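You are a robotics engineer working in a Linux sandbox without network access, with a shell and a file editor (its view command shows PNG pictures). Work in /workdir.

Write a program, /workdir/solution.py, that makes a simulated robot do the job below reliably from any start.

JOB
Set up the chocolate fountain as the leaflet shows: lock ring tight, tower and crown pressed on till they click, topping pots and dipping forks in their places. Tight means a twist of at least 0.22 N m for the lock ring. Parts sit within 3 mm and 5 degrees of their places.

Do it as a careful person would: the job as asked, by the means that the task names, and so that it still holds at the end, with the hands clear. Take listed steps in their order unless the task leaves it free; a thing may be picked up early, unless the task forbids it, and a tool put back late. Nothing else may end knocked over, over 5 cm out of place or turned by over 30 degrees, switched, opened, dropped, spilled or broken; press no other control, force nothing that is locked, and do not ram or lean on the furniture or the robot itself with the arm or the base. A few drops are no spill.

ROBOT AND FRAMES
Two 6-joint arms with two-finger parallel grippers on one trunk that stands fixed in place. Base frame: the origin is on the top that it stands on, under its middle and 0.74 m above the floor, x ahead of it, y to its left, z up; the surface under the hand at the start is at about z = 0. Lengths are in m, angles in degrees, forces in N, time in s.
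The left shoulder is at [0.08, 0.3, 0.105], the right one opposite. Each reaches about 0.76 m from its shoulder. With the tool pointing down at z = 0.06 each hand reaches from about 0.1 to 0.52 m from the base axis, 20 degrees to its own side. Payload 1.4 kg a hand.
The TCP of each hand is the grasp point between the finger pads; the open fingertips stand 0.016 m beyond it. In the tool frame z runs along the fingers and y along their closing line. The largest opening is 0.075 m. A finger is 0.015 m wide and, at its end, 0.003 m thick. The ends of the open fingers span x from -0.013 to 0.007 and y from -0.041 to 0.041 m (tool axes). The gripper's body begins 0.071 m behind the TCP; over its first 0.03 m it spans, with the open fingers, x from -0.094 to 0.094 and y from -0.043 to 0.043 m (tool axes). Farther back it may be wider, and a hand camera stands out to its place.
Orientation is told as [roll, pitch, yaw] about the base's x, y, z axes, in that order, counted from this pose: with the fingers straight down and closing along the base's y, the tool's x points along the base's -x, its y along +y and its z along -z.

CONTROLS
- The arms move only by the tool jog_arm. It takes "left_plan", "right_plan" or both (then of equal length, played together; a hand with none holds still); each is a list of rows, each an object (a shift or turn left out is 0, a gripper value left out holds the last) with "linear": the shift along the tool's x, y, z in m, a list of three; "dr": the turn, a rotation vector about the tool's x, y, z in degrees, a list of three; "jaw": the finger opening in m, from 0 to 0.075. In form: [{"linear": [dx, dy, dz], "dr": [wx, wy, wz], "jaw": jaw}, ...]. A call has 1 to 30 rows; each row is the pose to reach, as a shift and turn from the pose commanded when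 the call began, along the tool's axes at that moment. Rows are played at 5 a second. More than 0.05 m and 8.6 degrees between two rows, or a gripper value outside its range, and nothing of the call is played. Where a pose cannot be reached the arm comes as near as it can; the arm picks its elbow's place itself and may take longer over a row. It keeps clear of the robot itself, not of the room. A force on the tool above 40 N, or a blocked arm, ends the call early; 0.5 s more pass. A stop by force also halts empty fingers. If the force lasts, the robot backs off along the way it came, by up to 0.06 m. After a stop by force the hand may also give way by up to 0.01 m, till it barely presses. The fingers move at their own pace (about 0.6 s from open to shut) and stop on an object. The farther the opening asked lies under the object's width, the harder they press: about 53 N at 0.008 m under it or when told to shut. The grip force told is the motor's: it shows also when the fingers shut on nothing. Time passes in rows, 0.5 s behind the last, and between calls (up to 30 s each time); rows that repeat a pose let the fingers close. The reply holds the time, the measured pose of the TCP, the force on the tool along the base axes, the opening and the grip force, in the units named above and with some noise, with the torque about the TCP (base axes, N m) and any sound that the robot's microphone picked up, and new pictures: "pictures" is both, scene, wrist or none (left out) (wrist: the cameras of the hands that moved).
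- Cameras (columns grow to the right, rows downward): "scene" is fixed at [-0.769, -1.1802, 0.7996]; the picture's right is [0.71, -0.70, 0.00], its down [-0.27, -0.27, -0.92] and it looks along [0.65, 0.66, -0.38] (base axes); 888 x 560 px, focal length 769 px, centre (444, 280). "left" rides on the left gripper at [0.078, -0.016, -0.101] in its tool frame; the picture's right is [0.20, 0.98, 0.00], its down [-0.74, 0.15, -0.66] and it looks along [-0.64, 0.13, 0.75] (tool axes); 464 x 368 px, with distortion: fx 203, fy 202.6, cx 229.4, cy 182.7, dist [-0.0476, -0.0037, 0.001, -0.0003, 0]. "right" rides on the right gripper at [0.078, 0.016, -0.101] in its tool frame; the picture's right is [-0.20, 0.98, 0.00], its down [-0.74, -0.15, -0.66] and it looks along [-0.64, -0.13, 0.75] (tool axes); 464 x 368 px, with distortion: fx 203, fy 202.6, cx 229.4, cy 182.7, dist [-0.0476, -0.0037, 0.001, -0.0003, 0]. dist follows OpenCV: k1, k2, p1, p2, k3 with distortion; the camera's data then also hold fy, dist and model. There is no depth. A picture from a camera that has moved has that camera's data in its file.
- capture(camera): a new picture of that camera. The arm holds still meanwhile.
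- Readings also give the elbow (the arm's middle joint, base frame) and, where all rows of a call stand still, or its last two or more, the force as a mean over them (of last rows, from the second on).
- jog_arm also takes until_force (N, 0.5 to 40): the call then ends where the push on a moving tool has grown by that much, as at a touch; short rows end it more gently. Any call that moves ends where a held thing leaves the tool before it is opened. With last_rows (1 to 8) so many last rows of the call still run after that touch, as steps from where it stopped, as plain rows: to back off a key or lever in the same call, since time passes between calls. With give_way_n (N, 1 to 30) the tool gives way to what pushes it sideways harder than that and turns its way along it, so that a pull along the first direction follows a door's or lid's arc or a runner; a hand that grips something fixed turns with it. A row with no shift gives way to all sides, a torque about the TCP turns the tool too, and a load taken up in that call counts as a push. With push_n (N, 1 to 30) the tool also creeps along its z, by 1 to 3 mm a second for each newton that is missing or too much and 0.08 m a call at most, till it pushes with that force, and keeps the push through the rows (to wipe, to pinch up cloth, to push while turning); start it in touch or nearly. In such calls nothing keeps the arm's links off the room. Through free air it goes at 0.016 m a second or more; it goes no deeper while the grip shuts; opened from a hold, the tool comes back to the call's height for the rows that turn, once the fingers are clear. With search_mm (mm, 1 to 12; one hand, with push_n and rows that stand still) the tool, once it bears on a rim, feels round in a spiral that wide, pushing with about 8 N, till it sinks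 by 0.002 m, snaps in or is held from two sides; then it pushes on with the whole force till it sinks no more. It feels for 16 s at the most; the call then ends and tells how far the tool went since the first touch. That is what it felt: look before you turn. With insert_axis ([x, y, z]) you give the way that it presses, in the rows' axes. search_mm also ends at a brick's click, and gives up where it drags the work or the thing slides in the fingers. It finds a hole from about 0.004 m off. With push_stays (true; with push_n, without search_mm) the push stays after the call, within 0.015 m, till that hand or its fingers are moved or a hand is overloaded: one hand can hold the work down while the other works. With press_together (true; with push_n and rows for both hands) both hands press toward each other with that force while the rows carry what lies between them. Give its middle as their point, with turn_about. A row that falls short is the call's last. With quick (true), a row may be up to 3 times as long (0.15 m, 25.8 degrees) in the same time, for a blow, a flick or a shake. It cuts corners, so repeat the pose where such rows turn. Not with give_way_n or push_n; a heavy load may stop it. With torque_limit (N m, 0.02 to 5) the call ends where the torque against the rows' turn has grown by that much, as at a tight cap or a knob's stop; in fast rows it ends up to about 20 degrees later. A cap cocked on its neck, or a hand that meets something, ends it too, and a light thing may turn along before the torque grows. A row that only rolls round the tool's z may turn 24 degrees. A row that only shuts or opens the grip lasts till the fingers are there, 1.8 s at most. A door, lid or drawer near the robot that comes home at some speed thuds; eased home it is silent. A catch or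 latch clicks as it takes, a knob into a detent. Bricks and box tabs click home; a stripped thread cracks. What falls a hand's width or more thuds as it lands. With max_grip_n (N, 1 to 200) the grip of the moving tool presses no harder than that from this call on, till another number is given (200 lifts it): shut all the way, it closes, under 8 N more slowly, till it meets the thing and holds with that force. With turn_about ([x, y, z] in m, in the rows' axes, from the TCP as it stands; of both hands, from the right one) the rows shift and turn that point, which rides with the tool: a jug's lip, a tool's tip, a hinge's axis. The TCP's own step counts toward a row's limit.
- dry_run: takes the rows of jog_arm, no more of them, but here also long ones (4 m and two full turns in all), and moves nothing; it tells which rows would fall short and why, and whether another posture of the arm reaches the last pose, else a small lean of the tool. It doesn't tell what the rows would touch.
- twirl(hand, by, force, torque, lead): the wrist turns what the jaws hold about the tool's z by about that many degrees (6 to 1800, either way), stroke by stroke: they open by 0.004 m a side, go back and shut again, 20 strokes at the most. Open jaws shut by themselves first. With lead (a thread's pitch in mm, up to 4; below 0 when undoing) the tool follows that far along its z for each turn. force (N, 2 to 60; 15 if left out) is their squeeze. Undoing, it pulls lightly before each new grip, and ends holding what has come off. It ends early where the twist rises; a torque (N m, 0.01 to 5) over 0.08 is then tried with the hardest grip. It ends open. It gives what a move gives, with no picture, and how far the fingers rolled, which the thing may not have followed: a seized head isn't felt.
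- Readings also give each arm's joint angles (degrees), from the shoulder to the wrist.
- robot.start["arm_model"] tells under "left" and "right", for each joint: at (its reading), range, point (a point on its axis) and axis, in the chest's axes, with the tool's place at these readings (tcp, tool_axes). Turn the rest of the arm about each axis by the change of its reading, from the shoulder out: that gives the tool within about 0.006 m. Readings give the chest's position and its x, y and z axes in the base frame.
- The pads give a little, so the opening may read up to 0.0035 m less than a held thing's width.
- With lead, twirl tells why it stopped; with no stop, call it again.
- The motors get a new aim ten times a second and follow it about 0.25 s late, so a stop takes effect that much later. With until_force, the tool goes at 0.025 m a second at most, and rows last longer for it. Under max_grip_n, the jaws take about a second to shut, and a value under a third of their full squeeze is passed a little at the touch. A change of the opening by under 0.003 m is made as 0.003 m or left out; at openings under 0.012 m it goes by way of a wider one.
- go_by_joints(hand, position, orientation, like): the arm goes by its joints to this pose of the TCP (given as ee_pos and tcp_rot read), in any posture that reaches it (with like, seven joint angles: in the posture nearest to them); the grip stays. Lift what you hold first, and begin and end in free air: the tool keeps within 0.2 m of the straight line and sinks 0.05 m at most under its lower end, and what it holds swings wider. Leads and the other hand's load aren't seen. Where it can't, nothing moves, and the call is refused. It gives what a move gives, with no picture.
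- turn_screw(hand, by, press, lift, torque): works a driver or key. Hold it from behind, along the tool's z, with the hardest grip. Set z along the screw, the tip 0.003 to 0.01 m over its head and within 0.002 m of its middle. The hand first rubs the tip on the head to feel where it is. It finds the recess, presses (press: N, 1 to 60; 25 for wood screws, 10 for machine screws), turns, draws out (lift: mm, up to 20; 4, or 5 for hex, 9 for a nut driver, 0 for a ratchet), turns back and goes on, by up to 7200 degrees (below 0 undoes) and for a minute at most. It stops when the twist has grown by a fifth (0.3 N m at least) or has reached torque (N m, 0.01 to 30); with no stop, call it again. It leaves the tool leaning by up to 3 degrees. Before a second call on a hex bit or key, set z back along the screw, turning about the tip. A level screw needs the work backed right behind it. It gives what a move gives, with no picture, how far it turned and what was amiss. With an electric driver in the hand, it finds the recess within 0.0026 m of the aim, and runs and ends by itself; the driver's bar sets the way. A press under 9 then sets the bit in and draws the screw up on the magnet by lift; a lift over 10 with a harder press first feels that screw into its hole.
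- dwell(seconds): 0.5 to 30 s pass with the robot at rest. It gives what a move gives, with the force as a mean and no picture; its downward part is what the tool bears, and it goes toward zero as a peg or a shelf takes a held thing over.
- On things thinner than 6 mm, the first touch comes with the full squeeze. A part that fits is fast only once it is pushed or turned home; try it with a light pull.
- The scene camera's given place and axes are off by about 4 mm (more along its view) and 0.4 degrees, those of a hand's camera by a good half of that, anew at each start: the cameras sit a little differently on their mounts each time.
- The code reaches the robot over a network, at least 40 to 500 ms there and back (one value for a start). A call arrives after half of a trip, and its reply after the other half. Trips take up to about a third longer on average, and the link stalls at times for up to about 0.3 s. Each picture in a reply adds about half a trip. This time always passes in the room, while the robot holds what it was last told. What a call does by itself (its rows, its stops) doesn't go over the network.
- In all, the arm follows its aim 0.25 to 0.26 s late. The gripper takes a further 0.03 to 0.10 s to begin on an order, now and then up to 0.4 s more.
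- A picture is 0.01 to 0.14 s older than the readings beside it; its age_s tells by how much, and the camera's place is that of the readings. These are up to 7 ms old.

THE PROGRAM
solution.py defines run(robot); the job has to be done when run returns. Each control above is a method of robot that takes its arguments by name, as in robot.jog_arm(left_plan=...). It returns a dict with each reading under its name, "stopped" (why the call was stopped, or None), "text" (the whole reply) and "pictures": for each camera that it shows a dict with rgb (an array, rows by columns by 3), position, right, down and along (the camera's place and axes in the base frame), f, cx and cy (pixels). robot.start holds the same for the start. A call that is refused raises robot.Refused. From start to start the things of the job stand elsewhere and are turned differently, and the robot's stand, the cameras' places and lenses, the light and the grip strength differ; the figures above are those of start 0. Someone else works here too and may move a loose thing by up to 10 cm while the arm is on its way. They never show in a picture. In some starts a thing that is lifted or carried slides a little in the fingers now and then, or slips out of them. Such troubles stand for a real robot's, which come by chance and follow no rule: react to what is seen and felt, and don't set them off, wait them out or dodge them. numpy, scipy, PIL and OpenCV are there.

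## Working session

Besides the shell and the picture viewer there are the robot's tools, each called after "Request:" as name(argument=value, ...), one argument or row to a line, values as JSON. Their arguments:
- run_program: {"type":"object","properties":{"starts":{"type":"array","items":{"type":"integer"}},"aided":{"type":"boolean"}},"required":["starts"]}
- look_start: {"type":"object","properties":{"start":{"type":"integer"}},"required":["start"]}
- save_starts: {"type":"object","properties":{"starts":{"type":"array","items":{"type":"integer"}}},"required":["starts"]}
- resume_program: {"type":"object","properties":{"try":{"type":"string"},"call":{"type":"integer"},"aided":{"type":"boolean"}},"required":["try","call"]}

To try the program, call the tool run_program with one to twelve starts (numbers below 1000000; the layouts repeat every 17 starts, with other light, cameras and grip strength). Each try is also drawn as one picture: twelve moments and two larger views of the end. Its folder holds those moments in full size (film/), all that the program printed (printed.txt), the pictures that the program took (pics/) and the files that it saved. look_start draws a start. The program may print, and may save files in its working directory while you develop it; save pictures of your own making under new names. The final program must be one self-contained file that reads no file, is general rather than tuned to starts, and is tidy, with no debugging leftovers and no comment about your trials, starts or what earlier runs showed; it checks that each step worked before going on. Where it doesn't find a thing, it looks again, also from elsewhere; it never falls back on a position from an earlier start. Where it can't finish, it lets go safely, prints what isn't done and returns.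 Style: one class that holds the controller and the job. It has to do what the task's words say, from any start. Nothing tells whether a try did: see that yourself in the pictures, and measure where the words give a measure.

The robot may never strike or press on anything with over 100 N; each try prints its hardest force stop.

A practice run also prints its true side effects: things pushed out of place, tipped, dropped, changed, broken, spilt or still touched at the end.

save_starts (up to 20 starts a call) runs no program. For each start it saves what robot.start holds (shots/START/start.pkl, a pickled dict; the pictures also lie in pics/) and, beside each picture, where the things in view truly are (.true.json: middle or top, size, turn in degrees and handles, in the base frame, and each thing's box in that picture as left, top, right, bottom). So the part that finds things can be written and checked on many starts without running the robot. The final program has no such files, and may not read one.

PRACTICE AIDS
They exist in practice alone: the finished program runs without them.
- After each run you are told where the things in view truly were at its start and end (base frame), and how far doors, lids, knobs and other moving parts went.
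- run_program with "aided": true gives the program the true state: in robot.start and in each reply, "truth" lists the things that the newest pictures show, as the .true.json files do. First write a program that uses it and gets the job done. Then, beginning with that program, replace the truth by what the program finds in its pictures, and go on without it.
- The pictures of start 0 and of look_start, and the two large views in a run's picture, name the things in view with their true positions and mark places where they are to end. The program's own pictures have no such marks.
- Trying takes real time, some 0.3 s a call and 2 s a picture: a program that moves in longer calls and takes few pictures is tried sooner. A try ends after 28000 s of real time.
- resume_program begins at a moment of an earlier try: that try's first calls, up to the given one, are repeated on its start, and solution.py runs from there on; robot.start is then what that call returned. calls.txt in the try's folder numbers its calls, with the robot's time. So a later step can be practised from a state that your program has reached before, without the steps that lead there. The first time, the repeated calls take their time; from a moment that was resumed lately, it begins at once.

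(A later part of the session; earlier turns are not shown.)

View /workdir/v/augers.png

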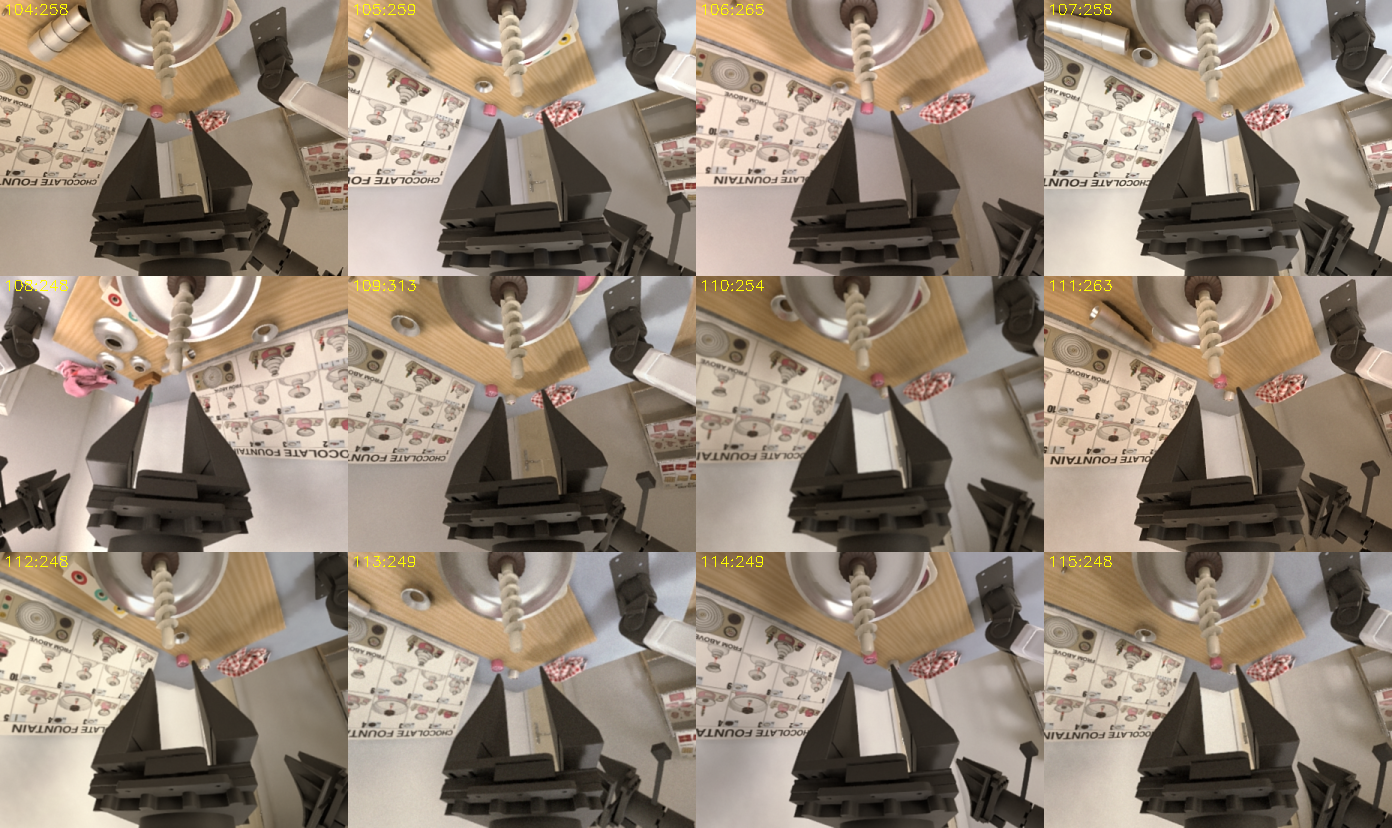

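View /workdir/v/again.png

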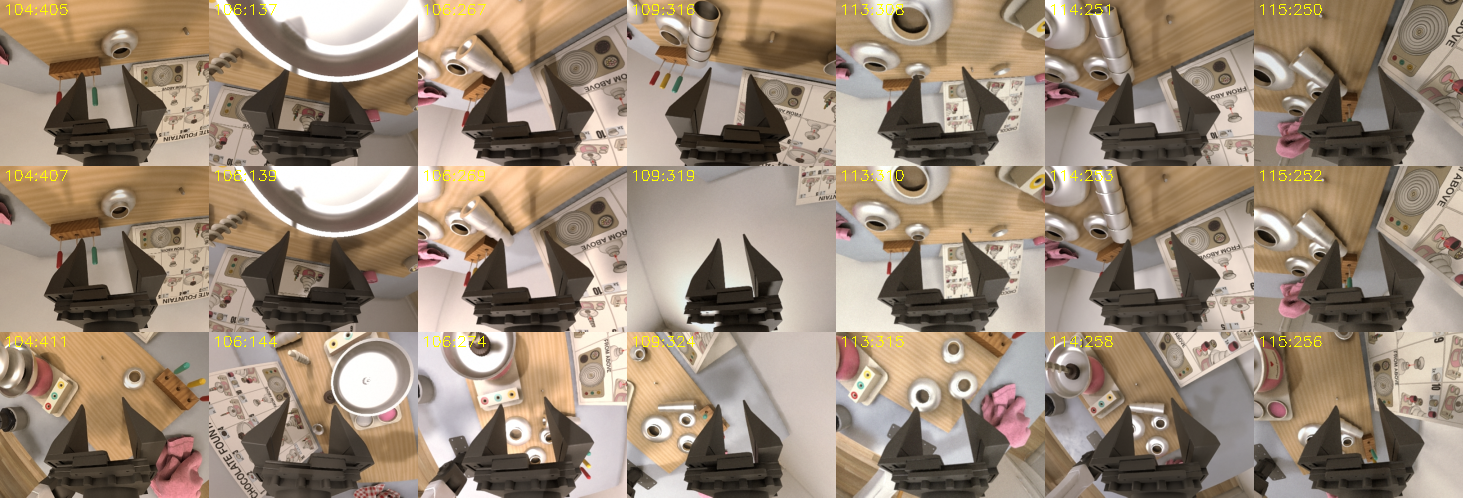

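View /workdir/v/forks105.png

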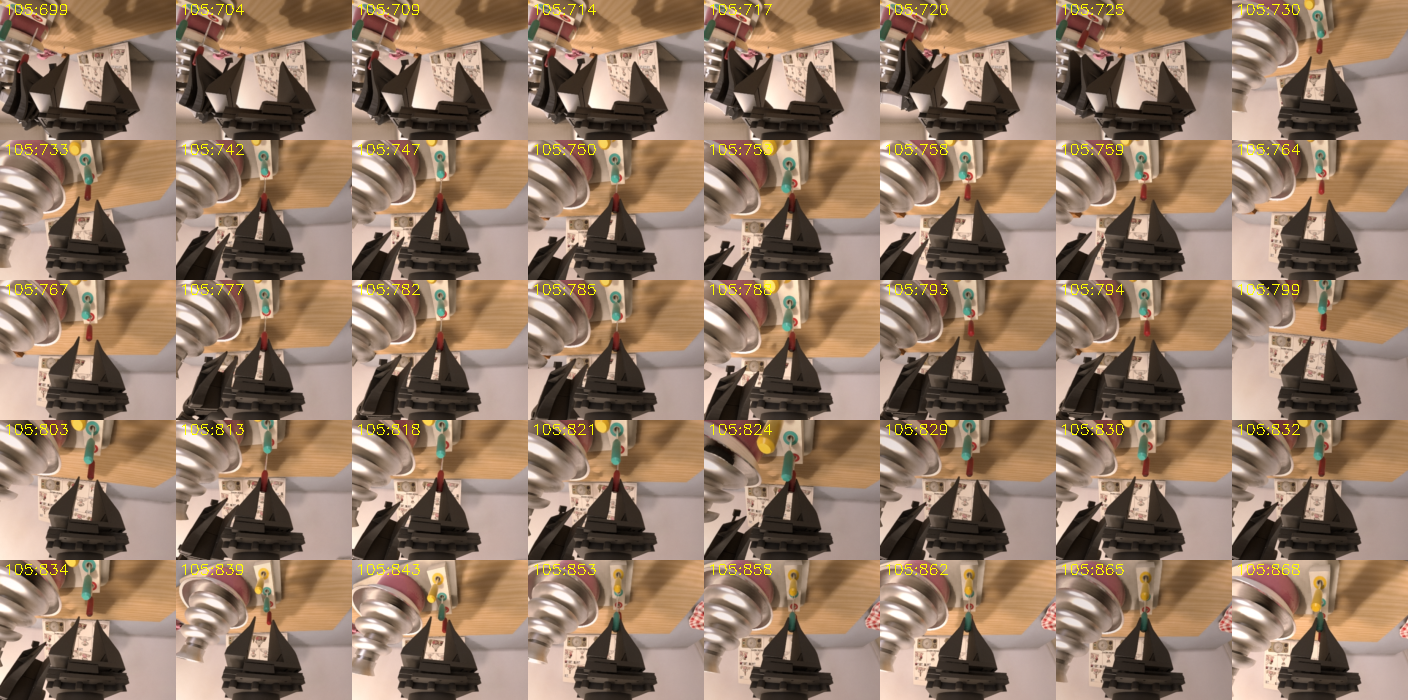

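```bash
cd /workdir && cmp solution.py dev/clean_043.py && echo identical && python3 -m py_compile solution.py && echo compiles && wc -l solution.py && grep -nE "open\(|pickle|truth|imwrite|\.save\(|np\.load" solution.py | head; grep -nE "^class |^def |^import |^from " solution.py
```

```text
identical
compiles
1824 solution.py
7:from collections import Counter
8:from itertools import chain
9:from types import SimpleNamespace
11:import cv2
12:import numpy as np
13:from scipy.spatial.transform import Rotation
98:def twist(v):
107:def untwist(pose):
113:def shift(x, y, z):
119:def turn(axis, angle):
127:def inverse(pose):
134:def carry(pose, points):
139:def lean(pose):
144:def sin(angle):
148:def cos(angle):
152:def atan(y, x):
156:def norm(v):
160:def to_segment(points, a, b):
167:def thin(points, count):
176:def up(height, pose):
180:def nudge(pose, by):
186:def respin(pose, like):
192:def weave(table, pivot=0.0):
198:def pinch(height, tilt, depth=10):
206:def grips(width, opening, poses):
239:def berth(at, clear, gates, end=0):
270:class Fountain:
1823:def run(robot):
```

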